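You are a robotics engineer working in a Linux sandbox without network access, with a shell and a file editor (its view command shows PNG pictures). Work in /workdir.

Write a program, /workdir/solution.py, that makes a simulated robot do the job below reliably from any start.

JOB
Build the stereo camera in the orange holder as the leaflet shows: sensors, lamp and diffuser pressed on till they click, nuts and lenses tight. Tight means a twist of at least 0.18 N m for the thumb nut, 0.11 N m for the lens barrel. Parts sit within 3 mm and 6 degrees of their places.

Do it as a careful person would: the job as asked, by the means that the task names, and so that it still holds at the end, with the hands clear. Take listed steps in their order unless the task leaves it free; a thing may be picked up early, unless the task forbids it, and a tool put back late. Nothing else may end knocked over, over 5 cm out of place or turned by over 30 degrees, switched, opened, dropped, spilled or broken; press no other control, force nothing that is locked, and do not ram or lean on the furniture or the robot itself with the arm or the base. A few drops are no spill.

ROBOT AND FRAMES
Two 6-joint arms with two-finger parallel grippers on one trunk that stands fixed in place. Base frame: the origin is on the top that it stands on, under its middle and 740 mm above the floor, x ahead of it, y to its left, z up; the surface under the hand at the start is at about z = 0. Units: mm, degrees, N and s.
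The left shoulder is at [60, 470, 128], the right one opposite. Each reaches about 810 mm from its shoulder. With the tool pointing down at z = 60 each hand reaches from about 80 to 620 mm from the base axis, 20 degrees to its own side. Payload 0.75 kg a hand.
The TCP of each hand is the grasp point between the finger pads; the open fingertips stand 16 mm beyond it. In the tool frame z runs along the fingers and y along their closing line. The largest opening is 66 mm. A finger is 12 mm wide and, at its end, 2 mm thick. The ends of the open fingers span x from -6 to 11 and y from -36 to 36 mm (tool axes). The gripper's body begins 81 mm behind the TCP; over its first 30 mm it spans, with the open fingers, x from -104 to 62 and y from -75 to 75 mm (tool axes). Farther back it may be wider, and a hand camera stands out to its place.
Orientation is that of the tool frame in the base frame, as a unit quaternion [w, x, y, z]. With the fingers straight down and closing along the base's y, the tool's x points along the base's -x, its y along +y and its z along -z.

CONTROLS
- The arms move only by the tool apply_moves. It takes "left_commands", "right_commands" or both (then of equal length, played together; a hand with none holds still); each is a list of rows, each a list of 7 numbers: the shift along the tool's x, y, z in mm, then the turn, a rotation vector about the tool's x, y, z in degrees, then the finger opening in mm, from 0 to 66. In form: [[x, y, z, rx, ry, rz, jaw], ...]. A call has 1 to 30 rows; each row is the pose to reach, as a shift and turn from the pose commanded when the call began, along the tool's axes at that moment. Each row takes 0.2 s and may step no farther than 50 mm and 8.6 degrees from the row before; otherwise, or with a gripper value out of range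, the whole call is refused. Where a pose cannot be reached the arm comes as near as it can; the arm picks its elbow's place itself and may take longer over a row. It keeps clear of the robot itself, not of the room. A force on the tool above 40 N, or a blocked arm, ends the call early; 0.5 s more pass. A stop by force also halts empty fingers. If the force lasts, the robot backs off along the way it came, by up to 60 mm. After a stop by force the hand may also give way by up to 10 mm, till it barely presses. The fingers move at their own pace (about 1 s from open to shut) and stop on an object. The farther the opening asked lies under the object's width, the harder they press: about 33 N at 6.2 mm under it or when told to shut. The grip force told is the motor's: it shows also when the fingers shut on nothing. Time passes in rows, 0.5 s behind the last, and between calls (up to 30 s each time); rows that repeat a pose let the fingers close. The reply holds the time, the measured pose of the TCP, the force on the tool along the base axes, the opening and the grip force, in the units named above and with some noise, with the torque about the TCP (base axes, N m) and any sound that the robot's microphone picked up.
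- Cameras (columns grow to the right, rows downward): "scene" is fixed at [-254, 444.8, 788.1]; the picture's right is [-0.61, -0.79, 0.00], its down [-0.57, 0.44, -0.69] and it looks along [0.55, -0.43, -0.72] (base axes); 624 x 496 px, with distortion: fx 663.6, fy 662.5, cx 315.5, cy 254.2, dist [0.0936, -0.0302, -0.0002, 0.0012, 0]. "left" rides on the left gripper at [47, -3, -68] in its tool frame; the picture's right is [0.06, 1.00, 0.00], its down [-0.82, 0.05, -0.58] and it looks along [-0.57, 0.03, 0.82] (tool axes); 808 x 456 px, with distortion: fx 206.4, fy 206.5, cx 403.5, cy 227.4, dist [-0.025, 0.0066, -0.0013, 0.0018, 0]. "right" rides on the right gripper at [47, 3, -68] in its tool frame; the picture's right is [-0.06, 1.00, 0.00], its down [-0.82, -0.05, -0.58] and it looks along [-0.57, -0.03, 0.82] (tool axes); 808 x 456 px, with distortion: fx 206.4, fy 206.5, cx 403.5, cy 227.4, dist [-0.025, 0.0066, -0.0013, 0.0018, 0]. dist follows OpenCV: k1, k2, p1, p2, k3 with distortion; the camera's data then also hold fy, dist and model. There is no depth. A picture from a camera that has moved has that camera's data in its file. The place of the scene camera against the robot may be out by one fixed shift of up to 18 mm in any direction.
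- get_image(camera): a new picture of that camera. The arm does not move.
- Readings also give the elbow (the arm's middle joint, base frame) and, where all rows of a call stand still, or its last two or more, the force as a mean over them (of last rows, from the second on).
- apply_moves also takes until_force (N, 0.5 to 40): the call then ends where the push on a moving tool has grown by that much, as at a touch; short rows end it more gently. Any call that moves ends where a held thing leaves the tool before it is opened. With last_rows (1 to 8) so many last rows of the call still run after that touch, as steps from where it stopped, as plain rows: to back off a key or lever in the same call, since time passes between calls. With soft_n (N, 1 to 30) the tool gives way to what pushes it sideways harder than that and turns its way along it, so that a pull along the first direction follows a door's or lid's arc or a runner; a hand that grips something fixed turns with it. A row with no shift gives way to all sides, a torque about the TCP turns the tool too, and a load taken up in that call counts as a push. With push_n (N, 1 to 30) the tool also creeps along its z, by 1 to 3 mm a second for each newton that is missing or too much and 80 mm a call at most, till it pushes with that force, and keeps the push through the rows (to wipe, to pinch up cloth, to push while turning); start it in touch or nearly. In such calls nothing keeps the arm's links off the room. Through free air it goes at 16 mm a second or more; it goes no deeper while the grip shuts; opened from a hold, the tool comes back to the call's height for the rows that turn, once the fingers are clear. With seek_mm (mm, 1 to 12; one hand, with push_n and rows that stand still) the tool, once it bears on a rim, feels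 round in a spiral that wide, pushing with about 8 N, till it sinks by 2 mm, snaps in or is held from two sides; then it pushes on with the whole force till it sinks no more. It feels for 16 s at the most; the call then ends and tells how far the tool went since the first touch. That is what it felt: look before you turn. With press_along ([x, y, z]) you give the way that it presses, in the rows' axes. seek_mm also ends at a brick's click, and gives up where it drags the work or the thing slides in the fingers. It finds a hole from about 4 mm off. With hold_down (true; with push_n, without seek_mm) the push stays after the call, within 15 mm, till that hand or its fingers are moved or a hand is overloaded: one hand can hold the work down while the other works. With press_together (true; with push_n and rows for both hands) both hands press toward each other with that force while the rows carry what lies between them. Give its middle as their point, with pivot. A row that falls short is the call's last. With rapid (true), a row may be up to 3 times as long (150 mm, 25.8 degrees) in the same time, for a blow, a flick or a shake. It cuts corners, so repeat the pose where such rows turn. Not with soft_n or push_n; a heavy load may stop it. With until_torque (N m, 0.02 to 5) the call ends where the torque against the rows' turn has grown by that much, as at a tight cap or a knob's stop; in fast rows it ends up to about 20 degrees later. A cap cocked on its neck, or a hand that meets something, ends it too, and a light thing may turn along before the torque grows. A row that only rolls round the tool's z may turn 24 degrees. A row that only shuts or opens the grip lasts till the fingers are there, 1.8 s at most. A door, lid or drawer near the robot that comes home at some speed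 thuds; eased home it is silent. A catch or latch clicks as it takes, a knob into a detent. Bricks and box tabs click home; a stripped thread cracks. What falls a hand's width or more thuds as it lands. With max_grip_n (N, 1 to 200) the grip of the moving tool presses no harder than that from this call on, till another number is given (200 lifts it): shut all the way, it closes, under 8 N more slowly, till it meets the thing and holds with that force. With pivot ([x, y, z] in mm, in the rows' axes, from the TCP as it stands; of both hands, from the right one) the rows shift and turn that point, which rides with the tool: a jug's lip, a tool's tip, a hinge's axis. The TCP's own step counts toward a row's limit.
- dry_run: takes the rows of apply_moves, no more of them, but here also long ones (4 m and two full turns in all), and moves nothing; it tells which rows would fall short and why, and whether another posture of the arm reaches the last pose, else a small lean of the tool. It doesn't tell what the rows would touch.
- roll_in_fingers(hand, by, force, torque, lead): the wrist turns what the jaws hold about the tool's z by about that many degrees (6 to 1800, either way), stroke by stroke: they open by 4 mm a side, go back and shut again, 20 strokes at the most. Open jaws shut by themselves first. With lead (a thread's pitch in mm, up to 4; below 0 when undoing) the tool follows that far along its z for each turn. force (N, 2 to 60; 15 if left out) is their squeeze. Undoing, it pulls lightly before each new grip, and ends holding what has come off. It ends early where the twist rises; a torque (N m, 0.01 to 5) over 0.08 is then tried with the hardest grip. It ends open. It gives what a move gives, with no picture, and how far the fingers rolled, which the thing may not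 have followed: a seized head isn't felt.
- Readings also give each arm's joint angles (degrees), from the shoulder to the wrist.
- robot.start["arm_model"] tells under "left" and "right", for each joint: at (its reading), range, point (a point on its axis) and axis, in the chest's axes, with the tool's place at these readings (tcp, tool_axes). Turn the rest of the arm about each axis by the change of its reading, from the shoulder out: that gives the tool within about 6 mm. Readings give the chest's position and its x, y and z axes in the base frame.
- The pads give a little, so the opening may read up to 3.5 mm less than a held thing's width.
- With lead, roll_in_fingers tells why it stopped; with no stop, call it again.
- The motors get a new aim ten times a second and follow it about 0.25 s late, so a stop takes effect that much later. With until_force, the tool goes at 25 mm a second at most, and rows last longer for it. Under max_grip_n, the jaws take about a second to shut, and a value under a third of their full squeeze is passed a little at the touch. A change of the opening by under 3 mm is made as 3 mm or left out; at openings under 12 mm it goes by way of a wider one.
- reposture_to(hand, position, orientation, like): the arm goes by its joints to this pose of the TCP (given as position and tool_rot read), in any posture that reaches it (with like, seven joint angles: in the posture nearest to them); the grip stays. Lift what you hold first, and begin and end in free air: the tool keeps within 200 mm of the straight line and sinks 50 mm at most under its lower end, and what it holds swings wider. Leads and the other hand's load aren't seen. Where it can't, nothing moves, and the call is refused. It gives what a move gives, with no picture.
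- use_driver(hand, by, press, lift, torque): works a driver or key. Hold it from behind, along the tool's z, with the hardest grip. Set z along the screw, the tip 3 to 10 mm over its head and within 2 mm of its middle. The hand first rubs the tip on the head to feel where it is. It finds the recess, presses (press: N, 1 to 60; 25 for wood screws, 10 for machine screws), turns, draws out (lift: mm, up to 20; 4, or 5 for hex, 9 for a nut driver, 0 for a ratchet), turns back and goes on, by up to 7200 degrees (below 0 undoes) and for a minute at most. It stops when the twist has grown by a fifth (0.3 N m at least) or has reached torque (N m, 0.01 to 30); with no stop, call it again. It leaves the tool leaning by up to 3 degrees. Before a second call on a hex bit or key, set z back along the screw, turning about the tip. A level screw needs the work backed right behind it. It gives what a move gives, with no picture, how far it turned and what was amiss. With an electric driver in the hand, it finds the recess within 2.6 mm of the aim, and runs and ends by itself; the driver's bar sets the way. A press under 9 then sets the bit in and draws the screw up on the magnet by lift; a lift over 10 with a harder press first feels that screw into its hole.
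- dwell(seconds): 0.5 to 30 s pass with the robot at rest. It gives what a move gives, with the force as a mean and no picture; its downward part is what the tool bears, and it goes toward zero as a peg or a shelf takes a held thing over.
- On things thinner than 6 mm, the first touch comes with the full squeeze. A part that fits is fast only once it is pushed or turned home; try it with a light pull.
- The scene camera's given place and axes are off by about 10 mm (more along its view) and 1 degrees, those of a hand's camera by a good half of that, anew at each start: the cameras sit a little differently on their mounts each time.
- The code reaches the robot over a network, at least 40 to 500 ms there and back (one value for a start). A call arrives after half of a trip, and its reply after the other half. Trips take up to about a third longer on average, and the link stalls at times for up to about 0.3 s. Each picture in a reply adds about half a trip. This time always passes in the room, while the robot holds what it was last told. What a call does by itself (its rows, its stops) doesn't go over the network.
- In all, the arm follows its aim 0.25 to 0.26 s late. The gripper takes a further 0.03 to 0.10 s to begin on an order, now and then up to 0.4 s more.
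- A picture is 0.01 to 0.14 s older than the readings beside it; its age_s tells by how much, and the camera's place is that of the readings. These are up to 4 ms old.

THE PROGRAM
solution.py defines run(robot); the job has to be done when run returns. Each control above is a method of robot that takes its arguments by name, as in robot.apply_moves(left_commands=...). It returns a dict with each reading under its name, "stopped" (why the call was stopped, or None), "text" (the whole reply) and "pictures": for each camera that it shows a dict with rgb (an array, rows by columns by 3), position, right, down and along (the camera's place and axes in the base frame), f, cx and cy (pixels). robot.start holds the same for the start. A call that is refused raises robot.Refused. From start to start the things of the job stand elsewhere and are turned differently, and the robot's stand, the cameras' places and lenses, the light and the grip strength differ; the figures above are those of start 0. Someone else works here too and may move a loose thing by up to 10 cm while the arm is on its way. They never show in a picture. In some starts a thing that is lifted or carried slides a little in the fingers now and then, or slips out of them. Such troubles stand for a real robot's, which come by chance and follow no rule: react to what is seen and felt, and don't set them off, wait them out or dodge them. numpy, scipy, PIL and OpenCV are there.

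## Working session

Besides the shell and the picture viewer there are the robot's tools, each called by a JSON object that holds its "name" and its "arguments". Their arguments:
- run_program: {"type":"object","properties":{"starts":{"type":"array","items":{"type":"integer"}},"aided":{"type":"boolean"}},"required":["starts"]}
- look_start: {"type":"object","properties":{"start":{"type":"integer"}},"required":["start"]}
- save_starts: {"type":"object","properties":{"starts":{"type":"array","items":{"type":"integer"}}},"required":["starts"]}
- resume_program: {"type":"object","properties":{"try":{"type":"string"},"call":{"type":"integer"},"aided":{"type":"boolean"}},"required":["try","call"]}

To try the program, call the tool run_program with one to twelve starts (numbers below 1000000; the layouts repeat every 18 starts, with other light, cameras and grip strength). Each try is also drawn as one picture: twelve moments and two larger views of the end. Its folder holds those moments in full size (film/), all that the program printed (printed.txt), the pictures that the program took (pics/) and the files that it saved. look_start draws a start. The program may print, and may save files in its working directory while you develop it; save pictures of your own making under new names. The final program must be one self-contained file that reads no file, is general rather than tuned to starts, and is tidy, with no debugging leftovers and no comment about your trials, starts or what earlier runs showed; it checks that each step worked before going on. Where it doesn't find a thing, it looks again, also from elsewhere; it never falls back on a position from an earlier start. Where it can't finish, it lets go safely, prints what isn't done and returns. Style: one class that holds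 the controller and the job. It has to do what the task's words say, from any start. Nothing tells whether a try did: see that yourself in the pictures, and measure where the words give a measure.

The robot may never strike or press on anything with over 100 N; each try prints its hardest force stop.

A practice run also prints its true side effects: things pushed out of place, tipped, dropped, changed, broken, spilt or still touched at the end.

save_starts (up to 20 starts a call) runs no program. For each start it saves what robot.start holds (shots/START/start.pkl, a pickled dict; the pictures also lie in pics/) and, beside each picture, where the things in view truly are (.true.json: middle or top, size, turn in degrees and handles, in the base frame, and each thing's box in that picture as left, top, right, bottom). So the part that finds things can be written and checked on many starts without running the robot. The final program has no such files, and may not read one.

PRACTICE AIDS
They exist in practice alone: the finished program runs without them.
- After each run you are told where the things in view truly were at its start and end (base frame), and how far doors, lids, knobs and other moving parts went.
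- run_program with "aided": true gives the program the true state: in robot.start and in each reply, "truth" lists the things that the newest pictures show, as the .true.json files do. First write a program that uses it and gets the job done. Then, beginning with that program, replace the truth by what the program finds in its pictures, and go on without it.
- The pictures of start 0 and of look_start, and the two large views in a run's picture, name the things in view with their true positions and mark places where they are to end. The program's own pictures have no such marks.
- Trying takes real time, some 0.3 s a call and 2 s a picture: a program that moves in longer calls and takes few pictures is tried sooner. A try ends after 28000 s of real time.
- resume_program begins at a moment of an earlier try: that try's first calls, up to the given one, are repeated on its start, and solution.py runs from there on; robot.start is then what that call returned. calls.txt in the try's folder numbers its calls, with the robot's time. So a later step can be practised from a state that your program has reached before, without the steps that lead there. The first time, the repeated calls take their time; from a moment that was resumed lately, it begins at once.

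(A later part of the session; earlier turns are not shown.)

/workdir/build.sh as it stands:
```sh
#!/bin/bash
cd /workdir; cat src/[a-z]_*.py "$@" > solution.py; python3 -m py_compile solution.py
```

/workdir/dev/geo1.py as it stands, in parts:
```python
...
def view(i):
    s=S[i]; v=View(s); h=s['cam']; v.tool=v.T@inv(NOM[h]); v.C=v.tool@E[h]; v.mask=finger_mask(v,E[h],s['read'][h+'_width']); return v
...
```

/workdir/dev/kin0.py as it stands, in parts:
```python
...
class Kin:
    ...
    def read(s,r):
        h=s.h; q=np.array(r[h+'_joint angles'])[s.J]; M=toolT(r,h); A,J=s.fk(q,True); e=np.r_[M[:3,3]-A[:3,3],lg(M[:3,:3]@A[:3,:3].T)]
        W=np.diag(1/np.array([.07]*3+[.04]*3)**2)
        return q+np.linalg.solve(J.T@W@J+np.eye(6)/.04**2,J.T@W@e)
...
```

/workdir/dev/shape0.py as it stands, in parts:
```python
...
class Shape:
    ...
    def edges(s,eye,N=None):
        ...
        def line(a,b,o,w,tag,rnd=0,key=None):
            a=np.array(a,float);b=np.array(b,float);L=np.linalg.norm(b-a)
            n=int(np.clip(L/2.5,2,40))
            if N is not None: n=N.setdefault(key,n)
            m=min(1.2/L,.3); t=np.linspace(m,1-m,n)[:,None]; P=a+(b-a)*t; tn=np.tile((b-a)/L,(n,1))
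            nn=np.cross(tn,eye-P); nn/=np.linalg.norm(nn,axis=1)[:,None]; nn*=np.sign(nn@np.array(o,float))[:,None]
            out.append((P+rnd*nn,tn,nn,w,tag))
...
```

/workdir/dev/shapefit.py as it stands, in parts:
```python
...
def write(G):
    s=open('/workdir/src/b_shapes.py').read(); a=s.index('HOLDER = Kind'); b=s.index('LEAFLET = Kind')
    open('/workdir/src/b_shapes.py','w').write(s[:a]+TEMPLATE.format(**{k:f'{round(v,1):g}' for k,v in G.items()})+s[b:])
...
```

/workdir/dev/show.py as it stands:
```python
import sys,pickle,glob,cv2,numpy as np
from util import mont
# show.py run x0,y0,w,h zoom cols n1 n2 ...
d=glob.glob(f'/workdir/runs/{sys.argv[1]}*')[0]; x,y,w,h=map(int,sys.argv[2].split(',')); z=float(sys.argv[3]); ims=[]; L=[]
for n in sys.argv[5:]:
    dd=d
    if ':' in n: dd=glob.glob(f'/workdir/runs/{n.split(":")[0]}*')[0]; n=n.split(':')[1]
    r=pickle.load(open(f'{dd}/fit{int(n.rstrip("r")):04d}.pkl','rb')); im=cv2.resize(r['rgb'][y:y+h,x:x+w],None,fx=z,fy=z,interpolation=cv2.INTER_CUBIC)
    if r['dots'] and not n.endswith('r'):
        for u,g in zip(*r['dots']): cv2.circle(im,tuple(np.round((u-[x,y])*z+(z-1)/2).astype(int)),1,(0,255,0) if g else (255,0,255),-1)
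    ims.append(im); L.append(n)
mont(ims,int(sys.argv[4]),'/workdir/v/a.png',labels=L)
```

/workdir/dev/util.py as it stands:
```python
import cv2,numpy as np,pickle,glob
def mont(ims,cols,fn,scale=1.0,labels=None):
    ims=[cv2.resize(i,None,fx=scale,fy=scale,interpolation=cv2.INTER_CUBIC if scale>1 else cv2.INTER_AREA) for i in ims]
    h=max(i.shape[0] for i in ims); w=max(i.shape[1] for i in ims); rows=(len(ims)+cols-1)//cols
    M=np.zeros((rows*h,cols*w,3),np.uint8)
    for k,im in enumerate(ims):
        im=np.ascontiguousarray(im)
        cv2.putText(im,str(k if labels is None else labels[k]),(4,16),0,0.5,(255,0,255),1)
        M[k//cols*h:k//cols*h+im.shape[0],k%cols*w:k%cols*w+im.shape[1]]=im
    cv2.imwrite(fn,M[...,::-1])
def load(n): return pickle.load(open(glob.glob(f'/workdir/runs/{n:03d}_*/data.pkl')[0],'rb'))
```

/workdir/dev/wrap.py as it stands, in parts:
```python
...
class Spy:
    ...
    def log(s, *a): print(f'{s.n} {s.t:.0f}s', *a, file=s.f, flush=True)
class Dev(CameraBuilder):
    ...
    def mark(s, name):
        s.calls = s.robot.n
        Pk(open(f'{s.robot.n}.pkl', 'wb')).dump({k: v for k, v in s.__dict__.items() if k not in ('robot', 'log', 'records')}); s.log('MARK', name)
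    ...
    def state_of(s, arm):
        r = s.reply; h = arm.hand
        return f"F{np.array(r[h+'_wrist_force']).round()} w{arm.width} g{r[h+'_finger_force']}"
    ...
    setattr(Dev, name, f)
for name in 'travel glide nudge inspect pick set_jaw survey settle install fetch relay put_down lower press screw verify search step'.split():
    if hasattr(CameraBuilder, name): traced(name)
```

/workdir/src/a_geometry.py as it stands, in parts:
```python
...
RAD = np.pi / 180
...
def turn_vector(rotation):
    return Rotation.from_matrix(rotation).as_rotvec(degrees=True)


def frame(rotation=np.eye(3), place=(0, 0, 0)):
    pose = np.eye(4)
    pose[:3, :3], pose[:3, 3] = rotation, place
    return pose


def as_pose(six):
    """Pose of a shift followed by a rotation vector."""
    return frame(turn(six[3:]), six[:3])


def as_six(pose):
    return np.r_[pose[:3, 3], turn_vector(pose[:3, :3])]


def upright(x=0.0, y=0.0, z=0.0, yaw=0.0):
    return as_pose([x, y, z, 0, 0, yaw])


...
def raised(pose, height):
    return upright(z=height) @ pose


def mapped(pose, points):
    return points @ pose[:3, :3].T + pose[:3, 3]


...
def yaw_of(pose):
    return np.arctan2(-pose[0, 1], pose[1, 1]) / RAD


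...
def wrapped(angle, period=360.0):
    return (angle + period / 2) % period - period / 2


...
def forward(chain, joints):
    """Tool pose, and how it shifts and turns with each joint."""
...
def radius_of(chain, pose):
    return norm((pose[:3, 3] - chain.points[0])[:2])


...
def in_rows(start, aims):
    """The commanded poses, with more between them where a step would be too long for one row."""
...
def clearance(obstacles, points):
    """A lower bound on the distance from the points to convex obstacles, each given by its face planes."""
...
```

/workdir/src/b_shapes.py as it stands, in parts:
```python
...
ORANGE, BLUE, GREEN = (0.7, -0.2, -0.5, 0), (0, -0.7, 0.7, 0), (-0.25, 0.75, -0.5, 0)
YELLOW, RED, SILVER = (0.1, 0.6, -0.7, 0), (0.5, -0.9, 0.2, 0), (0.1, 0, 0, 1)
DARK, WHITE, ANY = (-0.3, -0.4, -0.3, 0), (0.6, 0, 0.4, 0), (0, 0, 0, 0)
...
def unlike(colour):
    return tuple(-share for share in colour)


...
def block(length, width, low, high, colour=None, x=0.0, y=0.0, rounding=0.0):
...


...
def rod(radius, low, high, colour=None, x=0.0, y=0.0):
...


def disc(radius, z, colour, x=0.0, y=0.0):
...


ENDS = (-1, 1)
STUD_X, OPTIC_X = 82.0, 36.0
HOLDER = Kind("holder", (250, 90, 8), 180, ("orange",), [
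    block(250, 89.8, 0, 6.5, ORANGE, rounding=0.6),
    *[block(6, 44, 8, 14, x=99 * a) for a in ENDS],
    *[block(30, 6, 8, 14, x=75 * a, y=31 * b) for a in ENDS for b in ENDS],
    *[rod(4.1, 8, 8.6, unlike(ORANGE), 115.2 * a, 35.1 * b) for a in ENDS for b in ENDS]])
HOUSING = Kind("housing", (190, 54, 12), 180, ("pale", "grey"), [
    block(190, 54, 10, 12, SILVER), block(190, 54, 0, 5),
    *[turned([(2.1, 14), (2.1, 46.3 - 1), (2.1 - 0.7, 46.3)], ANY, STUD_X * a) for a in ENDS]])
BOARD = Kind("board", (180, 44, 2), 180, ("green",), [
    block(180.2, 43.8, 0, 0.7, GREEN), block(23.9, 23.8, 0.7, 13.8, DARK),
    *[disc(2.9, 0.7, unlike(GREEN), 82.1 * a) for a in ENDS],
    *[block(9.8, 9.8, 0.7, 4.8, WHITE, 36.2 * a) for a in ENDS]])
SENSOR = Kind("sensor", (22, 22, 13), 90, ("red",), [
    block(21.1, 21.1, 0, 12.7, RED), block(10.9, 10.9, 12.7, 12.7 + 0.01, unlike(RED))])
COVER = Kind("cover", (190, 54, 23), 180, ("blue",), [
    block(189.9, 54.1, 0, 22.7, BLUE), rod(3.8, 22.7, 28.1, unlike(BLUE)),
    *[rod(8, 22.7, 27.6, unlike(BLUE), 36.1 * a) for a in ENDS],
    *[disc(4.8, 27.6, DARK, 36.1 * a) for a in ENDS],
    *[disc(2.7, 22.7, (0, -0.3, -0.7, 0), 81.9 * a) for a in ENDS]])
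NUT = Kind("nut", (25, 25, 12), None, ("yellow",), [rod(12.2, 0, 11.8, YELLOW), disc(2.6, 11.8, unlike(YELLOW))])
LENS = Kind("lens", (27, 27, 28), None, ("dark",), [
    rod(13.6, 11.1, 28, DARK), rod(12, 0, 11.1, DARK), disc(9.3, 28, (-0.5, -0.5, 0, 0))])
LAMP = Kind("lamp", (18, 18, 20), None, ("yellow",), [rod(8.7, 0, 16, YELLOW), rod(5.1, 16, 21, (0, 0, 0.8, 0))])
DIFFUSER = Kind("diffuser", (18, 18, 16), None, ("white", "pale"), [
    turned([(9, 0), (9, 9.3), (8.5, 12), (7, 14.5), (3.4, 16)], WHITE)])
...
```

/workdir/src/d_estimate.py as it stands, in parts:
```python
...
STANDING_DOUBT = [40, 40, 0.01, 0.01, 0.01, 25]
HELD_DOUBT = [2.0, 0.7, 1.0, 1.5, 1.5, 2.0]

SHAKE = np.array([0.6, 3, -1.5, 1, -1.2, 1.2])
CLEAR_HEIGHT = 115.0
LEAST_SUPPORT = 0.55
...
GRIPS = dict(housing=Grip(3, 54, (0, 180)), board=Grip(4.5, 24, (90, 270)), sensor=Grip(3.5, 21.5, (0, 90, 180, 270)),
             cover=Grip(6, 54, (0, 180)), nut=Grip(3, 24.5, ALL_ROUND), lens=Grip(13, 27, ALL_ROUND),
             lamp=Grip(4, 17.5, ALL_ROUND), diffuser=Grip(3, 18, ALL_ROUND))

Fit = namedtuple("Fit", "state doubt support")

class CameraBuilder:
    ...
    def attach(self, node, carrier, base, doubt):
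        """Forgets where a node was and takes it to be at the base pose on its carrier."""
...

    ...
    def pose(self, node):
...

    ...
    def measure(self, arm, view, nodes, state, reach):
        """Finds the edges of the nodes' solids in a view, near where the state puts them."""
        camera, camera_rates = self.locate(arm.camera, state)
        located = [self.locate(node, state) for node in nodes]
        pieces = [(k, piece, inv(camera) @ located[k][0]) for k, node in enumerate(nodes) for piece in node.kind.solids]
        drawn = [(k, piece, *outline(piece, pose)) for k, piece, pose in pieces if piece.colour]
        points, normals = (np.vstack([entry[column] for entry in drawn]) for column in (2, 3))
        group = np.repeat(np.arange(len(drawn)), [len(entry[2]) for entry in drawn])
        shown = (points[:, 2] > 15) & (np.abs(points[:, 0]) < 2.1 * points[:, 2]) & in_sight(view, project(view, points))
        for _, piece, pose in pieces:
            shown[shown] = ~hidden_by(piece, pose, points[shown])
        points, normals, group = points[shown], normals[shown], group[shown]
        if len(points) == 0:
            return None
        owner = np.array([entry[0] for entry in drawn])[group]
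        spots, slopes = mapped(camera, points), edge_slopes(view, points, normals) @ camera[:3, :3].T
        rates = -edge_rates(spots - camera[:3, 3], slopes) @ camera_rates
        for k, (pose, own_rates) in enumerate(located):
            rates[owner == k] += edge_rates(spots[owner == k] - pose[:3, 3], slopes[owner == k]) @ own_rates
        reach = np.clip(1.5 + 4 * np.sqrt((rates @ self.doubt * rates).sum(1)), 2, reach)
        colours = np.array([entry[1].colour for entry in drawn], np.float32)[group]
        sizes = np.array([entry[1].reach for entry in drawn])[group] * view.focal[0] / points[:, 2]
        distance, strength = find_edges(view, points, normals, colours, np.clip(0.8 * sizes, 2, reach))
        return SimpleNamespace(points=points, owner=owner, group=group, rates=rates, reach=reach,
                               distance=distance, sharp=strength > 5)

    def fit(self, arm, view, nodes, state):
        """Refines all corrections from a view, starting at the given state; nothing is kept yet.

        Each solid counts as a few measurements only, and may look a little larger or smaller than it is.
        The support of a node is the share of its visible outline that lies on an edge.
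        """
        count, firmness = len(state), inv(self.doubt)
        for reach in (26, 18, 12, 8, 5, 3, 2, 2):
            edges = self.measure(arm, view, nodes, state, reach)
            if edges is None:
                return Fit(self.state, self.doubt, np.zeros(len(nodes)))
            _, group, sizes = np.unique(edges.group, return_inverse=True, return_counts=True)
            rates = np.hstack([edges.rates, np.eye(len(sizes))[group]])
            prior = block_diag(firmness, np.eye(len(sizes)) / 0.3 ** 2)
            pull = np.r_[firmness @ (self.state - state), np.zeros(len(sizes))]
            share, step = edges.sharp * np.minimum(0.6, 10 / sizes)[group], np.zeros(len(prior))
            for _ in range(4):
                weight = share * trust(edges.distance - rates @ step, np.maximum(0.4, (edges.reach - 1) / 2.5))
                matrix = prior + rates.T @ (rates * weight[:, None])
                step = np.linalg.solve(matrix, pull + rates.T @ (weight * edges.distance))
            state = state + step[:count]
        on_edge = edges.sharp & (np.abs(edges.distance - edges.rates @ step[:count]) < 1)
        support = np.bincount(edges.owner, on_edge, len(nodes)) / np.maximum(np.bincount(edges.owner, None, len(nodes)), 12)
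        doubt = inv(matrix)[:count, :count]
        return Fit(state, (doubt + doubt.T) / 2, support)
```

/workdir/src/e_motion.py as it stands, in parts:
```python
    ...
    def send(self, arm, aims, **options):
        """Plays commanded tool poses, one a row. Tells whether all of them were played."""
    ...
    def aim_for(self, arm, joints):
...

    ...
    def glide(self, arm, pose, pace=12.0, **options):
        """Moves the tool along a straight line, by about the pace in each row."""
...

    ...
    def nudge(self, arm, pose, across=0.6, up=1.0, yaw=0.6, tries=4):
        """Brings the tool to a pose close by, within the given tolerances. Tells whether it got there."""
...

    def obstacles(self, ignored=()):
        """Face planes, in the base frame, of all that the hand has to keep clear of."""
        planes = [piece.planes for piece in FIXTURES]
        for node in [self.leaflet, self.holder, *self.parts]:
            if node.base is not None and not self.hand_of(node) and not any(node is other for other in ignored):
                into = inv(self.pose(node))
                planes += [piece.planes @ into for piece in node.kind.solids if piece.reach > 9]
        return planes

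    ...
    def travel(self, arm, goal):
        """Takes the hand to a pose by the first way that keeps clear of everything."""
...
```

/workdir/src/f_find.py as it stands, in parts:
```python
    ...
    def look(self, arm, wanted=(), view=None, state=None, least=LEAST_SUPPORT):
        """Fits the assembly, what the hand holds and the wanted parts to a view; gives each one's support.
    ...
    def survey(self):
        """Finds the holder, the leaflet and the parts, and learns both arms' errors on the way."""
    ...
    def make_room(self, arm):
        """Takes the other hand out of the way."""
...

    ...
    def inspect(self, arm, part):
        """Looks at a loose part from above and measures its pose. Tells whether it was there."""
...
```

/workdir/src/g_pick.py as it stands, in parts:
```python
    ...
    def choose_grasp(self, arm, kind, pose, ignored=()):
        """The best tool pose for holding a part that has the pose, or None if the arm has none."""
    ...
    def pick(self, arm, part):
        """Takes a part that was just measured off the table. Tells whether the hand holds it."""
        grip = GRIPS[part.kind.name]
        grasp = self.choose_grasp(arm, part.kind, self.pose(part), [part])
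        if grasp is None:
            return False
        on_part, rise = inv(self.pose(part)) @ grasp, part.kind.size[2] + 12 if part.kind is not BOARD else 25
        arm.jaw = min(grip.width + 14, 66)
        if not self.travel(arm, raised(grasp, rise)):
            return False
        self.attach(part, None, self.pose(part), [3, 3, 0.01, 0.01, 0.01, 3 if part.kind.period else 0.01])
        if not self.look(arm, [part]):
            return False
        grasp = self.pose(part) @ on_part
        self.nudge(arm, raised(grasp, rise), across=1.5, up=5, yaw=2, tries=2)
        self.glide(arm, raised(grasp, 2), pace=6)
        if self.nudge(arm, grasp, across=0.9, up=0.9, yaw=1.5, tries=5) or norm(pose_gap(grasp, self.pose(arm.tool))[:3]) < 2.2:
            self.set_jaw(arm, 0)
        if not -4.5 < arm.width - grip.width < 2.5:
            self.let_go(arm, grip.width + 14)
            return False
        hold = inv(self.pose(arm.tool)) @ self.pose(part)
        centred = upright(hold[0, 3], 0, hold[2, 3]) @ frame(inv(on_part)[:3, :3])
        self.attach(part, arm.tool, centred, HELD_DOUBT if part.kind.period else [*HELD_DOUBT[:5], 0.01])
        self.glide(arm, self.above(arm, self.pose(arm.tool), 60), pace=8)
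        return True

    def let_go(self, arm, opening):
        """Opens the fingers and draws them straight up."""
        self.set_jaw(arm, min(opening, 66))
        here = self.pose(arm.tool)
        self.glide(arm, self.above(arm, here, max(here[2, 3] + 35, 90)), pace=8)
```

{"name": "run_program", "arguments": {"starts": [1,0], "aided": true}}

```text
start 1: the program ran to its end; ended at 40 s after 19 calls; force stops 0; side effects: none; picture: runs/010_start1/film.png
truly, at the start (base frame, mm): camera housing middle [47.0, 264.0, 24.0], turned -12.0 degrees; camera board middle [339.0, 405.0, 8.0], turned -62.0 degrees; camera cover middle [477.0, -189.0, 15.0], turned 112.0 degrees; image sensor middle [510.0, 521.0, 7.0], turned 117.0 degrees; thumb nut middle [275.0, 280.0, 6.0], turned 168.0 degrees; lens barrel middle [259.0, -265.0, 14.0], turned -164.0 degrees; image sensor middle [277.0, 192.0, 7.0], turned -141.0 degrees; thumb nut middle [247.0, 87.0, 6.0], turned -35.0 degrees; lens barrel middle [155.0, 132.0, 14.0], turned -11.0 degrees; fill lamp middle [237.0, -108.0, 11.0], turned -178.0 degrees; lamp diffuser middle [229.0, -26.0, 8.0], turned 26.0 degrees; camera leaflet middle [534.0, 234.0, 133.0], turned -94.0 degrees
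truly, at the end (base frame, mm): camera housing middle [47.0, 264.0, 24.0], turned -12.0 degrees; camera board middle [339.0, 405.0, 8.0], turned -62.0 degrees; camera cover middle [477.0, -189.0, 15.0], turned 112.0 degrees; image sensor middle [510.0, 521.0, 7.0], turned 117.0 degrees; thumb nut middle [275.0, 280.0, 6.0], turned 168.0 degrees; lens barrel middle [259.0, -265.0, 14.0], turned -164.0 degrees; image sensor middle [277.0, 192.0, 7.0], turned -141.0 degrees; thumb nut middle [247.0, 87.0, 6.0], turned -35.0 degrees; lens barrel middle [155.0, 132.0, 14.0], turned -11.0 degrees; fill lamp middle [237.0, -108.0, 11.0], turned -178.0 degrees; lamp diffuser middle [229.0, -26.0, 8.0], turned 26.0 degrees

start 0: the program ran to its end; ended at 95 s after 42 calls; force stops 0; side effects: none; picture: runs/010_start0/film.png
truly, at the start (base frame, mm): camera housing middle [132.0, 188.0, 24.0], turned -130.0 degrees; camera board middle [311.0, 212.0, 8.0], turned -56.0 degrees; camera cover middle [376.0, -246.0, 15.0], turned -85.0 degrees; image sensor middle [412.0, 130.0, 7.0], turned 37.0 degrees; thumb nut middle [227.0, -75.0, 6.0], turned -1.0 degrees; lens barrel middle [178.0, -365.0, 14.0], turned 51.0 degrees; image sensor middle [462.0, 266.0, 7.0], turned 33.0 degrees; thumb nut middle [227.0, -468.0, 6.0], turned -120.0 degrees; lens barrel middle [415.0, -78.0, 14.0], turned -175.0 degrees; fill lamp middle [462.0, -1.0, 11.0], turned 164.0 degrees; lamp diffuser middle [206.0, -128.0, 8.0], turned -179.0 degrees; camera leaflet middle [589.0, -20.0, 133.0], turned -90.0 degrees
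truly, at the end (base frame, mm): camera housing middle [340.0, -20.0, 32.0], turned 90.0 degrees; camera board middle [311.0, 212.0, 8.0], turned -56.0 degrees; camera cover middle [376.0, -246.0, 15.0], turned -85.0 degrees; image sensor middle [412.0, 130.0, 7.0], turned 37.0 degrees; thumb nut middle [227.0, -75.0, 6.0], turned -1.0 degrees; lens barrel middle [178.0, -365.0, 14.0], turned 51.0 degrees; image sensor middle [462.0, 266.0, 7.0], turned 33.0 degrees; thumb nut middle [227.0, -468.0, 6.0], turned -120.0 degrees; lens barrel middle [415.0, -78.0, 14.0], turned -175.0 degrees; fill lamp middle [462.0, -1.0, 11.0], turned 164.0 degrees; lamp diffuser middle [206.0, -128.0, 8.0], turned -179.0 degrees; camera leaflet middle [589.0, -20.0, 133.0], turned -90.0 degrees
```

```bash
cd /workdir && sed -n '/MARK survey/,$p' runs/010_start1/log.txt; echo; sed -n '/MARK survey/,$p' runs/010_start0/log.txt
```

```text
14 26s MARK survey
15 35s travel r [ 230. -400.  190.] gap [ 0.2  0.1  0.1  0.   0.3 -0. ] -> True 
16 37s travel l [ 68. 263. 170.] gap [ 0.5  0.2 -0.2  0.  -0.   0.2] -> True 
17 37s   fit l d [-0.2  0.1  0.   0.   0.1  0. ] hold:0.93 hous:0.80
17 37s inspect l housing [ 54.6 261.3  -0.    0.   -0.  167.7] -> True 
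18 40s travel l [ 55. 261.  43.] gap [-0.3 -0.4  0.  -0.   0.  -0.3] -> True 
19 40s   fit l d [-0.2  0.5 -0.5  0.   0.2  0. ] hold:0.89 hous:0.47
19 40s pick l housing [ 54.6 261.3  -0.    0.   -0.  167.7] -> False F[ 0.  1. -1.] w65.9 g0.0

14 30s MARK survey
15 39s travel r [ 230. -400.  190.] gap [ 0.5 -0.3  0.4 -0.3  0.1 -0.1] -> True 
16 42s travel l [146. 191. 170.] gap [ 0.4  0.3  1.7 -0.2 -0.2  0.1] -> True 
17 42s   fit l d [ 1.5 -2.2  0.1 -0.1 -0.3 -0.5] hold:0.96 hous:0.95
17 42s inspect l housing [131.8 186.8   0.   -0.    0.   50.3] -> True 
18 48s travel l [132. 187.  43.] gap [ 0.1  0.4  0.4 -0.2  0.1  0.1] -> True 
19 48s   fit l d [ 0.4 -1.4 -0.5 -0.  -0.   0. ] hold:0.97 hous:0.70
20 50s nudge l [133. 187.  43.] gap [-0.3  0.9 -0.2  0.1  0.1  0. ] -> True F[ 0. -4.  1.] w65.9 g0.0
21 53s glide l [133. 187.  21.] gap [ 0.1 -2.4  0.9 -0.4 -0.1 -0.1] -> True F[-2.  3. -2.] w65.9 g0.0
22 55s nudge l [133. 187.  19.] gap [-0.2  0.5  0.3  0.2  0.  -0. ] -> True F[-0. -1. -1.] w65.9 g0.1
23 57s set_jaw l 0 -> None F[-1.  1. -0.] w53.8 g32.5
24 60s glide l [133. 186.  60.] gap [ 0.6 -0.9  0.9 -0.5 -0.1 -0. ] -> True F[ 0. -2. -4.] w53.8 g32.8
24 60s pick l housing [-0.2 -0.  18.8 -0.  -0.   0. ] -> True F[ 0. -2. -4.] w53.8 g32.8
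25 60s   fit l d [-0.  -0.2 -0.1 -0.   0.   0.1] hold:0.81 hous:0.89
25 60s hold [-0.72 -0.28 19.44  0.2   0.09  0.  ]
25 60s MARK held
27 70s travel l [291. -20.  72.] gap [-0.4 -1.7  1.8 -0.3  0.  -0.2] -> True 
28 70s   fit l d [ 0.2 -0.5 -0.6  0.   0.   0.3] hold:1.00 hous:0.80
28 70s hold [-1.35 -0.25 19.6   0.31  0.04  0.02]
29 74s glide l [343. -20.  42.] gap [ 0.1 -0.4  1.1 -0.2 -0.1 -0.1] -> True F[  6. -11.  -1.] w53.8 g32.8
30 74s   fit l d [-0.1  0.1  0.2  0.   0.   0. ] hold:0.96 hous:0.76
30 74s nudge l [343. -19.  40.] gap [-0.   0.2 -1.1 -0.3 -0.2 -0.1] -> True F[  6. -11.  -1.] w53.8 g32.8
30 74s MARK hover
31 77s glide l [343. -19.  26.] gap [-0.   0.2 -1.5 -0.2 -0.   0.1] -> True F[ 4. -5. -0.] w53.8 g32.7
32 77s   fit l d [-0.1  0.1  0.   0.   0.   0. ] hold:0.89 hous:0.82
33 79s 5 dq [ 0.02 -1.73  0.2  -0.03 -0.56  0.05] tau [ 0.17  0.18  0.31 -0.    0.38  0.05] F [-0.5  0.1  0.3] gap [ 0.18  0.24  0.37 -0.21 -0.14  0.17]
34 81s 10 dq [-0.   -1.38  0.49 -0.06 -0.82  0.09] tau [-0.23 -6.14 -5.5   0.04 -2.   -0.04] F [  6.9 -11.1   9.6] gap [0.07 1.21 0.39 0.14 0.02 0.23]
35 82s 20 dq [ 0.05 -0.26  0.28 -0.19 -1.06  0.12] tau [ 0.25 -8.56 -5.29  0.24 -0.45 -0.05] F [ 2.4 -4.9 15.4] gap [-0.13  1.3   0.52  0.78  0.24  0.21]
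36 84s 30 dq [ 0.06  0.66  0.38 -0.18 -1.66  0.11] tau [  0.09 -11.43  -5.16   0.16   1.17   0.03] F [-1.6  2.4 22. ] gap [-0.24  1.43  0.9   1.15  0.46  0.21]
37 86s 20 dq [ 0.03  0.14 -0.57 -0.14 -0.17  0.11] tau [-0.13 -3.78 -0.3   0.06  1.68  0.02] F [-4.   7.4  8.3] gap [-0.15  1.43  0.89  1.15  0.51  0.23]
38 87s 10 dq [ 0.03 -0.56 -0.92 -0.18  0.27  0.04] tau [0.08 2.87 4.6  0.02 2.94 0.01] F [-8.1 13.9 -2.7] gap [ 0.54  0.47 -0.39  0.63  0.17  0.14]
39 89s 0 dq [ 0.03 -1.02 -0.71 -0.19  0.12  0.08] tau [ 0.15  2.64  4.1   0.04  2.62 -0.01] F [-7.3 12.3 -2.7] gap [ 0.69  0.24 -6.93  0.29 -0.03  0.15]
40 91s set_jaw l 66 -> None F[-4.  6. -2.] w65.8 g0.0
41 94s glide l [342. -19.  90.] gap [ 0.4 -0.1 -2.1 -0.   0.   0.1] -> True F[ 2. -3.  0.] w65.8 g0.0
42 94s   fit l d [ 0.5 -0.2  0.1 -0.1 -0.2  0. ] hold:0.96 hous:0.91
42 94s [-1.15 -0.38  0.59 -0.18 -0.21  0.07]
42 94s MARK placed
42 94s [{'name': 'camera housing', 'centre': [340.0, -20.0, 32.0], 'size': [190.0, 54.0, 47.0], 'yaw': 90.0, 'tilt': 0, 'foot_top_z': [8.0, 55.0]}]
```

```bash
cd /workdir/dev && python3 show.py 010_start1 104,0,600,456 1.3 2 19 010_start0:19 010_start0:28 010_start0:30
```

```text
(no output)
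```

View /workdir/v/a.png

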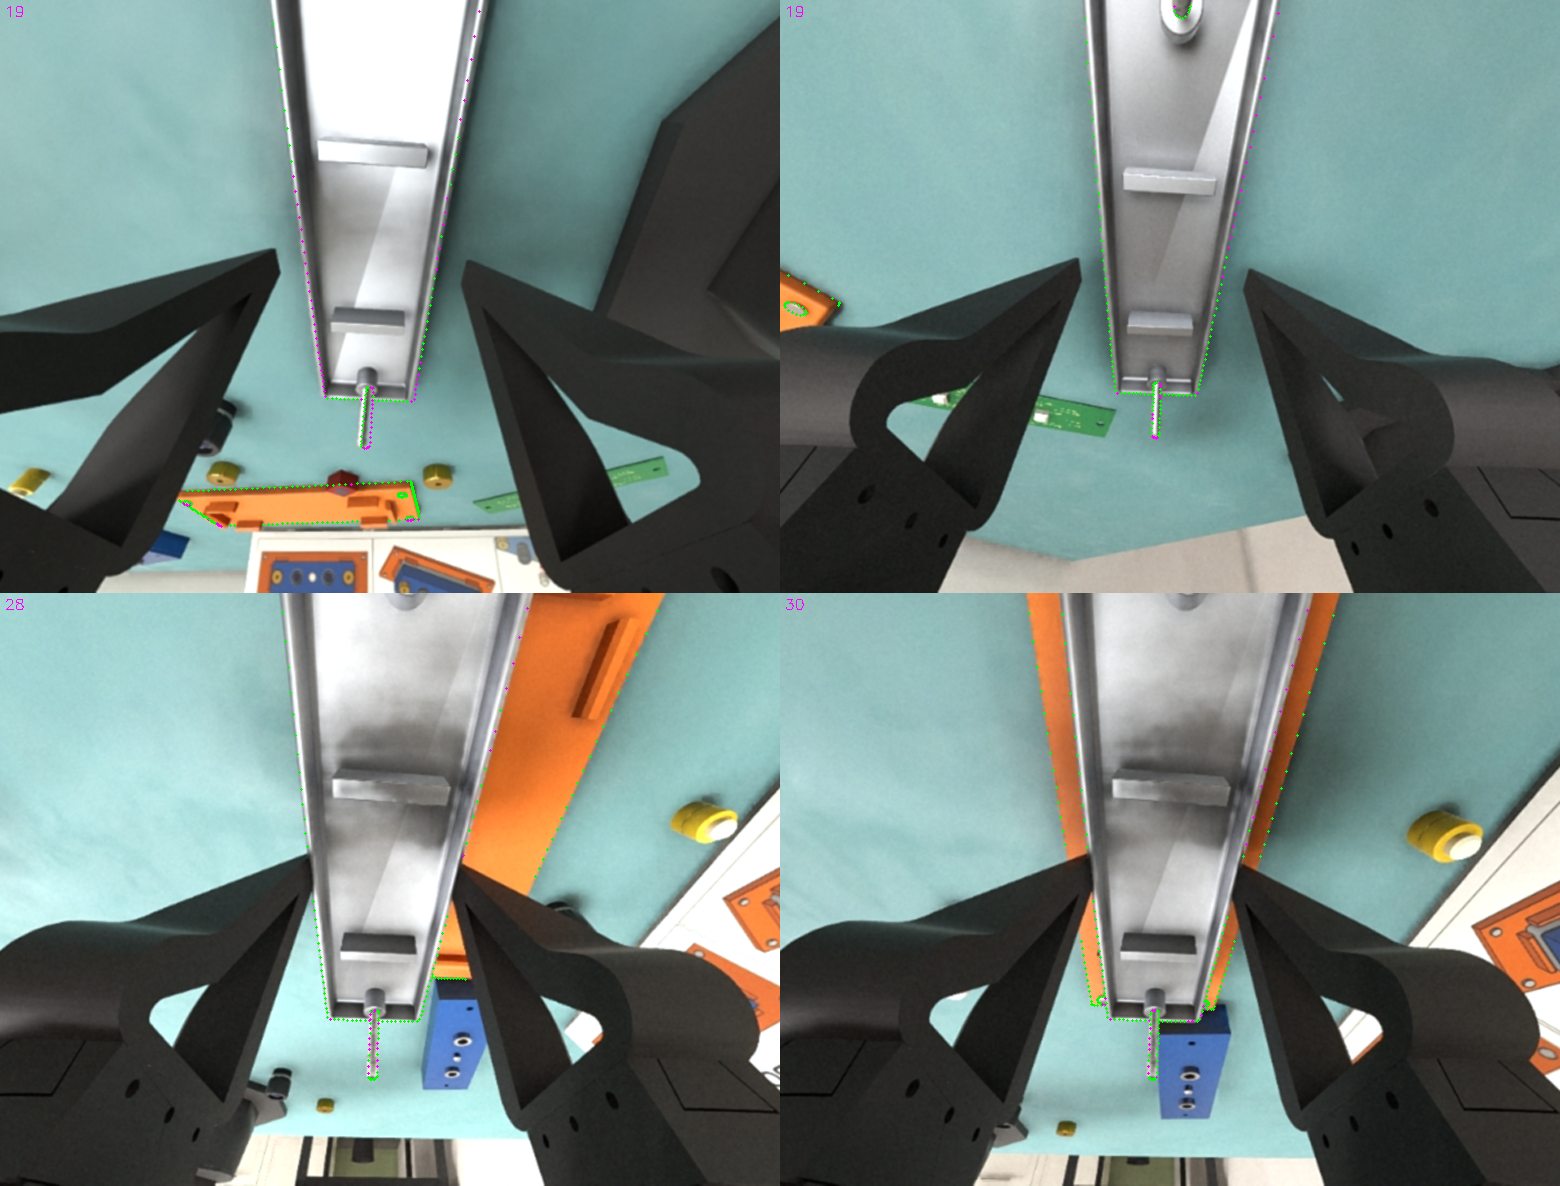

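```bash
cd /workdir && python3 - <<'E'
p='src/d_estimate.py'; s=open(p).read()
s=s.replace('''        sizes = np.array([entry[1].reach for entry in drawn])[group] * view.focal[0] / points[:, 2]
''','''        scale = view.focal[0] / points[:, 2]
        sizes = np.array([entry[1].reach for entry in drawn])[group] * scale
''')
s=s.replace("distance=distance, sharp=strength > 5)","distance=distance, sharp=strength > 5, blur=0.3 + 0.12 * scale)")
s=s.replace("np.maximum(0.4, (edges.reach - 1) / 2.5))","np.maximum(edges.blur, (edges.reach - 1) / 2.5))")
s=s.replace("edges.rates @ step[:count]) < 1)","edges.rates @ step[:count]) < 2.6 * edges.blur)")
s=s.replace("reach = np.clip(1.5 + 4 * np.sqrt((rates @ self.doubt * rates).sum(1)), 2, reach)","reach = np.clip(1.5 + 4 * np.sqrt((rates @ self.doubt * rates).sum(1)), 2, reach)")
s=s.replace("HELD_DOUBT = [2.0, 0.7, 1.0, 1.5, 1.5, 2.0]","HELD_DOUBT = np.array([1.5, 0.5, 1.0, 0.7, 0.7, 1.5])\nSEATED_DOUBT = np.array([1.5, 1.5, 1.5, 1, 1, 2])")
s=s.replace('''Fit = namedtuple(''','''# The leaflet's steps: what goes on what, where, from what height over its seat it is guided, and how it is fixed.
Step = namedtuple("Step", "kind onto places height entry fixing")
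STEPS = [Step(HOUSING, HOLDER, (0,), 8, 6, "lay"), Step(BOARD, HOUSING, (0,), 9, 38, "lay"),
         Step(SENSOR, BOARD, (OPTIC_X, -OPTIC_X), 1.6, 5, "click"), Step(COVER, HOUSING, (0,), 12, 35, "lay"),
         Step(NUT, COVER, (STUD_X, -STUD_X), 23, 12, "screw"), Step(LENS, COVER, (OPTIC_X, -OPTIC_X), 23, 6, "screw"),
         Step(LAMP, COVER, (0,), 23, 6, "click"), Step(DIFFUSER, LAMP, (0,), 16, 5, "click")]

Fit = namedtuple(''')
s=s.replace("CLEAR_HEIGHT = 115.0","STIFFNESS = np.array([2.6, 2.6, 2.6, 1, 1, 1]) * 1000\nCLEAR_HEIGHT = 115.0")
open(p,'w').write(s)
p='src/b_shapes.py'; s=open(p).read()
s=s.replace("block(250, 89.8, 0, 6.5, ORANGE, rounding=0.6)","block(250, 90, 0, 7.6, ORANGE, rounding=1.2)")
s=s.replace("[(2.1, 14), (2.1, 46.3 - 1), (2.1 - 0.7, 46.3)]","[(2.1, 14), (2.1, 46), (1.4, 47)]")
s=s.replace('''block(180.2, 43.8, 0, 0.7, GREEN), block(23.9, 23.8, 0.7, 13.8, DARK),
    *[disc(2.9, 0.7, unlike(GREEN), 82.1 * a) for a in ENDS],
    *[block(9.8, 9.8, 0.7, 4.8, WHITE, 36.2 * a) for a in ENDS]])''','''block(180, 44, 0, 1.6, GREEN), block(24, 24, 1.6, 14.6, DARK),
    *[disc(2.9, 1.6, unlike(GREEN), STUD_X * a) for a in ENDS],
    *[block(9.8, 9.8, 1.6, 5.6, WHITE, OPTIC_X * a) for a in ENDS]])''')
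s=s.replace("block(21.1, 21.1, 0, 12.7, RED), block(10.9, 10.9, 12.7, 12.7 + 0.01, unlike(RED))","block(21.2, 21.2, 0, 13, RED), block(11, 11, 13, 13.01, unlike(RED))")
s=s.replace('''block(189.9, 54.1, 0, 22.7, BLUE), rod(3.8, 22.7, 28.1, unlike(BLUE)),
    *[rod(8, 22.7, 27.6, unlike(BLUE), 36.1 * a) for a in ENDS],
    *[disc(4.8, 27.6, DARK, 36.1 * a) for a in ENDS],
    *[disc(2.7, 22.7, (0, -0.3, -0.7, 0), 81.9 * a) for a in ENDS]])''','''block(190, 54, 0, 23.2, BLUE), rod(3.8, 23.2, 28.8, unlike(BLUE)),
    *[rod(8, 23.2, 28.2, unlike(BLUE), OPTIC_X * a) for a in ENDS],
    *[disc(4.8, 28.2, DARK, OPTIC_X * a) for a in ENDS],
    *[disc(2.7, 23.2, (0, -0.3, -0.7, 0), STUD_X * a) for a in ENDS]])''')
s=s.replace("rod(12.2, 0, 11.8, YELLOW), disc(2.6, 11.8,","rod(12.2, 0, 12, YELLOW), disc(2.6, 12,")
open(p,'w').write(s)
p='src/g_pick.py'; s=open(p).read()
s=s.replace('''        centred = upright(hold[0, 3], 0, hold[2, 3]) @ frame(inv(on_part)[:3, :3])
        self.attach(part, arm.tool, centred, HELD_DOUBT if part.kind.period else [*HELD_DOUBT[:5], 0.01])
''','''        pitch = turn_vector(hold[:3, :3] @ on_part[:3, :3])[1]
        self.attach_to_hand(arm, part, as_pose([hold[0, 3], 0, hold[2, 3], 0, pitch, 0]) @ frame(inv(on_part)[:3, :3]))
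''')
s=s.replace('''    def let_go(self''','''    def attach_to_hand(self, arm, part, hold, looseness=1.0):
        """Takes a part to lie so in the fingers, which pin it down along their closing line."""
        self.attach(part, arm.tool, hold, HELD_DOUBT)
        along = block_diag(hold[:3, :3], hold[:3, :3])
        spread = HELD_DOUBT * [looseness, 1, looseness, 1, looseness, 1 if part.kind.period else 0.01]
        self.doubt[np.ix_(part.slot, part.slot)] = along.T @ np.diag(spread ** 2) @ along

    def hold_of(self, arm, part):
        return inv(self.pose(arm.tool)) @ self.pose(part)

    def let_go(self''')
s=s.replace("        hold = inv(self.pose(arm.tool)) @ self.pose(part)\n","        hold = self.hold_of(arm, part)\n")
open(p,'w').write(s)
p='src/e_motion.py'; s=open(p).read()
s=s.replace('''    def obstacles(self''','''    def bearing_down(self, arm, joints, force):
        """The command under which the arm, held at the joint angles, pushes straight down with the force."""
        return self.aim_for(arm, joints - forward(arm.chain, joints)[1][2] / RAD * force / STIFFNESS)

    def obstacles(self''')
open(p,'w').write(s)
E
cat > src/h_place.py <<'E'

    # -------------------------------------------------------------------------- setting a part on

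    def carrier_for(self, step):
        return next(node for node in [self.holder, *self.parts] if node.kind is step.onto)

    def seat_for(self, arm, part, carrier, spot):
        """How the held part is best turned on a spot of its carrier; None if the arm can't set it there."""
        grasp = self.choose_grasp(arm, part.kind, self.pose(carrier) @ spot, [part])
        if grasp is None:
            return None
        yaw = yaw_of(inv(self.pose(carrier) @ spot) @ grasp @ self.hold_of(arm, part))
        return spot @ upright(yaw=yaw - wrapped(yaw, part.kind.period or 1))

    def goal_for(self, arm, part, carrier, seat, rise=0.0):
        """The tool's pose at which the held part is right over its seat."""
        return raised(self.pose(carrier) @ seat, rise) @ inv(self.hold_of(arm, part))

    def misfit(self, part, carrier, seat):
        """Shift and turn of a part from its seat."""
        return as_six(inv(self.pose(carrier) @ seat) @ self.pose(part))

    def fetch(self, arm, part):
        self.make_room(arm)
        arm.jaw = 66
        return self.inspect(arm, part) and self.pick(arm, part)

    def free_spots(self, part):
        """Clear places on the table that both arms reach, the nearest to them first."""
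        length, width, _ = part.kind.size
        body = np.array([[x, y, 4] for x in np.linspace(-length / 2, length / 2, 13) for y in (-width / 2, 0, width / 2)])
        obstacles, spots = self.obstacles([part]), []
        for x, y, yaw in itertools.product(range(60, 440, 15), range(-120, 121, 15), range(0, 180, 30) if length > width else [0]):
            spot = upright(x, y, 0, yaw)
            stretch = max(radius_of(arm.chain, spot) for arm in self.arms)
            room = clearance(obstacles, mapped(spot, body)) if stretch < 575 else 0
            if room > 6:
                spots.append((stretch - 2 * min(room, 30), spot))
        for _, spot in sorted(spots, key=lambda entry: entry[0]):
            if all(self.choose_grasp(arm, part.kind, spot, [part]) is not None for arm in self.arms):
                yield spot

    def put_down(self, arm, part, spot):
        """Stands the held part on the table."""
        seat = self.seat_for(arm, part, None, spot)
        self.travel(arm, self.goal_for(arm, part, None, seat, 25))
        self.look(arm)
        self.glide(arm, self.goal_for(arm, part, None, seat, -1.5), pace=4)
        self.bear_down(arm, 4)
        place = self.pose(part)
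        self.attach(part, None, upright(*place[:2, 3], 0, yaw_of(place)), STANDING_DOUBT)
        self.let_go(arm, GRIPS[part.kind.name].width + 14)

    def bear_down(self, arm, force):
        """Pushes straight down with the force, then eases off."""
        joints = arm.joints
        aims = [self.bearing_down(arm, joints, share) for share in [*np.arange(4, force + 3, 4), force + 3, force + 3, force + 3]]
        self.send(arm, in_rows(arm.aim, aims))
        self.send(arm, in_rows(arm.aim, [self.bearing_down(arm, arm.joints, 2)]))
E
cat > dev/exp8.py <<'E'
def fetch_for(c,step,x):
    carrier=c.carrier_for(step); spot=upright(x,0,step.height); P=c.pose(carrier)@spot; opts=[]
    for arm in c.arms:
        if c.choose_grasp(arm,step.kind,P) is None: continue
        for p in c.parts:
            if p.kind is step.kind and p.carrier is None and p.base is not None:
                opts.append((radius_of(arm.chain,P)+150*(c.choose_grasp(arm,p.kind,c.pose(p),[p]) is None),arm,p))
    _,arm,p=min(opts,key=lambda o:o[0])
    if c.choose_grasp(arm,p.kind,c.pose(p),[p]) is None:
        other=c.arms[arm is c.arms[0]]; s=next(c.free_spots(p)); c.log('relay',as_six(s))
        assert c.fetch(other,p); c.put_down(other,p,s)
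    assert c.fetch(arm,p)
    c.look(arm,[p]); seat=c.seat_for(arm,p,carrier,spot)
    return arm,p,carrier,seat
def hover(c,arm,p,carrier,seat,step):
    G=lambda r:c.goal_for(arm,p,carrier,seat,r); M=lambda t:c.log(t,'misfit',c.misfit(p,carrier,seat),c.state_of(arm))
    c.travel(arm,G(step.entry+25)); c.look(arm,[p]); M('high')
    c.glide(arm,G(step.entry+5),pace=5); c.look(arm,[p]); M('low'); c.nudge(arm,G(step.entry+4),across=.4,up=2,yaw=.25 if p.kind.size[0]>50 else 1); M('nudged'); c.mark('hover '+p.kind.name)
    return G,M
def truth(c,name): c.log([(t['centre'],t['foot_top_z'],t['yaw'],t['tilt']) for t in c.robot.truth if name in t['name']])
def run(robot):
    c=Dev(robot); c.survey()
    for step in STEPS[:4]:
      for x in step.places:
        arm,p,carrier,seat=fetch_for(c,step,x); G,M=hover(c,arm,p,carrier,seat,step)
        if step.entry>10: c.glide(arm,G(step.entry-6),pace=2); M('entered'); c.look(arm,[p])
        c.glide(arm,G(-1),pace=3); M('down'); c.bear_down(arm,4); M('borne')
        if step.fixing=='click':
            for f in (10,16,22,28): c.bear_down(arm,f); M(f'pushed {f}')
        c.look(arm,[p]); M('seen'); truth(c,p.kind.name)
        c.attach(p,carrier,seat,SEATED_DOUBT); c.let_go(arm,GRIPS[p.kind.name].width+12); c.look(arm); M('free'); truth(c,p.kind.name); c.mark('placed '+p.kind.name)
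E
sed -i "s/ survey settle install fetch relay put_down lower press screw verify search step/ survey settle install relay put_down lower press screw verify search step/; s/'travel glide nudge inspect pick set_jaw/'travel nudge inspect pick/" dev/wrap.py
./build.sh dev/wrap.py dev/exp8.py
```

```text
(no output)
```

{"name": "run_program", "arguments": {"starts": [0,1], "aided": true}}

```text
start 0: the program crashed; ended at 175 s after 80 calls; force stops 0; side effects: none; picture: runs/011_start0/film.png
truly, at the start (base frame, mm): camera housing middle [132.0, 188.0, 24.0], turned -130.0 degrees; camera board middle [311.0, 212.0, 8.0], turned -56.0 degrees; camera cover middle [376.0, -246.0, 15.0], turned -85.0 degrees; image sensor middle [412.0, 130.0, 7.0], turned 37.0 degrees; thumb nut middle [227.0, -75.0, 6.0], turned -1.0 degrees; lens barrel middle [178.0, -365.0, 14.0], turned 51.0 degrees; image sensor middle [462.0, 266.0, 7.0], turned 33.0 degrees; thumb nut middle [227.0, -468.0, 6.0], turned -120.0 degrees; lens barrel middle [415.0, -78.0, 14.0], turned -175.0 degrees; fill lamp middle [462.0, -1.0, 11.0], turned 164.0 degrees; lamp diffuser middle [206.0, -128.0, 8.0], turned -179.0 degrees; camera leaflet middle [589.0, -20.0, 133.0], turned -90.0 degrees
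truly, at the end (base frame, mm): camera housing middle [340.0, -21.0, 32.0], turned -90.0 degrees; camera board middle [341.0, -20.0, 32.0], turned -90.0 degrees; camera cover middle [376.0, -246.0, 15.0], turned -85.0 degrees; image sensor middle [412.0, 130.0, 7.0], turned 37.0 degrees; thumb nut middle [227.0, -75.0, 6.0], turned -1.0 degrees; lens barrel middle [178.0, -365.0, 14.0], turned 51.0 degrees; image sensor middle [462.0, 266.0, 7.0], turned 33.0 degrees; thumb nut middle [227.0, -468.0, 6.0], turned -120.0 degrees; lens barrel middle [415.0, -78.0, 14.0], turned -175.0 degrees; fill lamp middle [462.0, -1.0, 11.0], turned 164.0 degrees; lamp diffuser middle [206.0, -128.0, 8.0], turned -179.0 degrees; camera leaflet middle [589.0, -20.0, 133.0], turned -90.0 degrees
Traceback (most recent call last):
  File "solution.py", line 1249, in run
    arm,p,carrier,seat=fetch_for(c,step,x); G,M=hover(c,arm,p,carrier,seat,step)
                       ~~~~~~~~~^^^^^^^^^^
  File "solution.py", line 1236, in fetch_for
    assert c.fetch(arm,p)
           ~~~~~~~^^^^^^^
AssertionError

start 1: the program crashed; ended at 197 s after 105 calls; force stops 1, the hardest at 45 N; side effects: none; picture: runs/011_start1/film.png
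truly, at the start (base frame, mm): camera housing middle [47.0, 264.0, 24.0], turned -12.0 degrees; camera board middle [339.0, 405.0, 8.0], turned -62.0 degrees; camera cover middle [477.0, -189.0, 15.0], turned 112.0 degrees; image sensor middle [510.0, 521.0, 7.0], turned 117.0 degrees; thumb nut middle [275.0, 280.0, 6.0], turned 168.0 degrees; lens barrel middle [259.0, -265.0, 14.0], turned -164.0 degrees; image sensor middle [277.0, 192.0, 7.0], turned -141.0 degrees; thumb nut middle [247.0, 87.0, 6.0], turned -35.0 degrees; lens barrel middle [155.0, 132.0, 14.0], turned -11.0 degrees; fill lamp middle [237.0, -108.0, 11.0], turned -178.0 degrees; lamp diffuser middle [229.0, -26.0, 8.0], turned 26.0 degrees; camera leaflet middle [534.0, 234.0, 133.0], turned -94.0 degrees
truly, at the end (base frame, mm): camera housing middle [339.0, 130.0, 32.0], turned -90.0 degrees; camera board middle [339.0, 131.0, 32.0], turned -90.0 degrees; camera cover middle [477.0, -189.0, 15.0], turned 112.0 degrees; image sensor middle [339.0, 167.0, 33.0], turned 0.0 degrees; thumb nut middle [275.0, 280.0, 6.0], turned 168.0 degrees; lens barrel middle [259.0, -265.0, 14.0], turned -164.0 degrees; image sensor middle [277.0, 192.0, 7.0], turned -141.0 degrees; thumb nut middle [247.0, 87.0, 6.0], turned -35.0 degrees; lens barrel middle [155.0, 132.0, 14.0], turned -11.0 degrees; fill lamp middle [237.0, -108.0, 11.0], turned -178.0 degrees; lamp diffuser middle [229.0, -26.0, 8.0], turned 26.0 degrees; camera leaflet middle [534.0, 234.0, 133.0], turned -94.0 degrees
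Traceback (most recent call last):
  File "solution.py", line 1249, in run
    arm,p,carrier,seat=fetch_for(c,step,x); G,M=hover(c,arm,p,carrier,seat,step)
                       ~~~~~~~~~^^^^^^^^^^
  File "solution.py", line 1235, in fetch_for
    assert c.fetch(other,p); c.put_down(other,p,s)
           ~~~~~~~^^^^^^^^^
AssertionError
```

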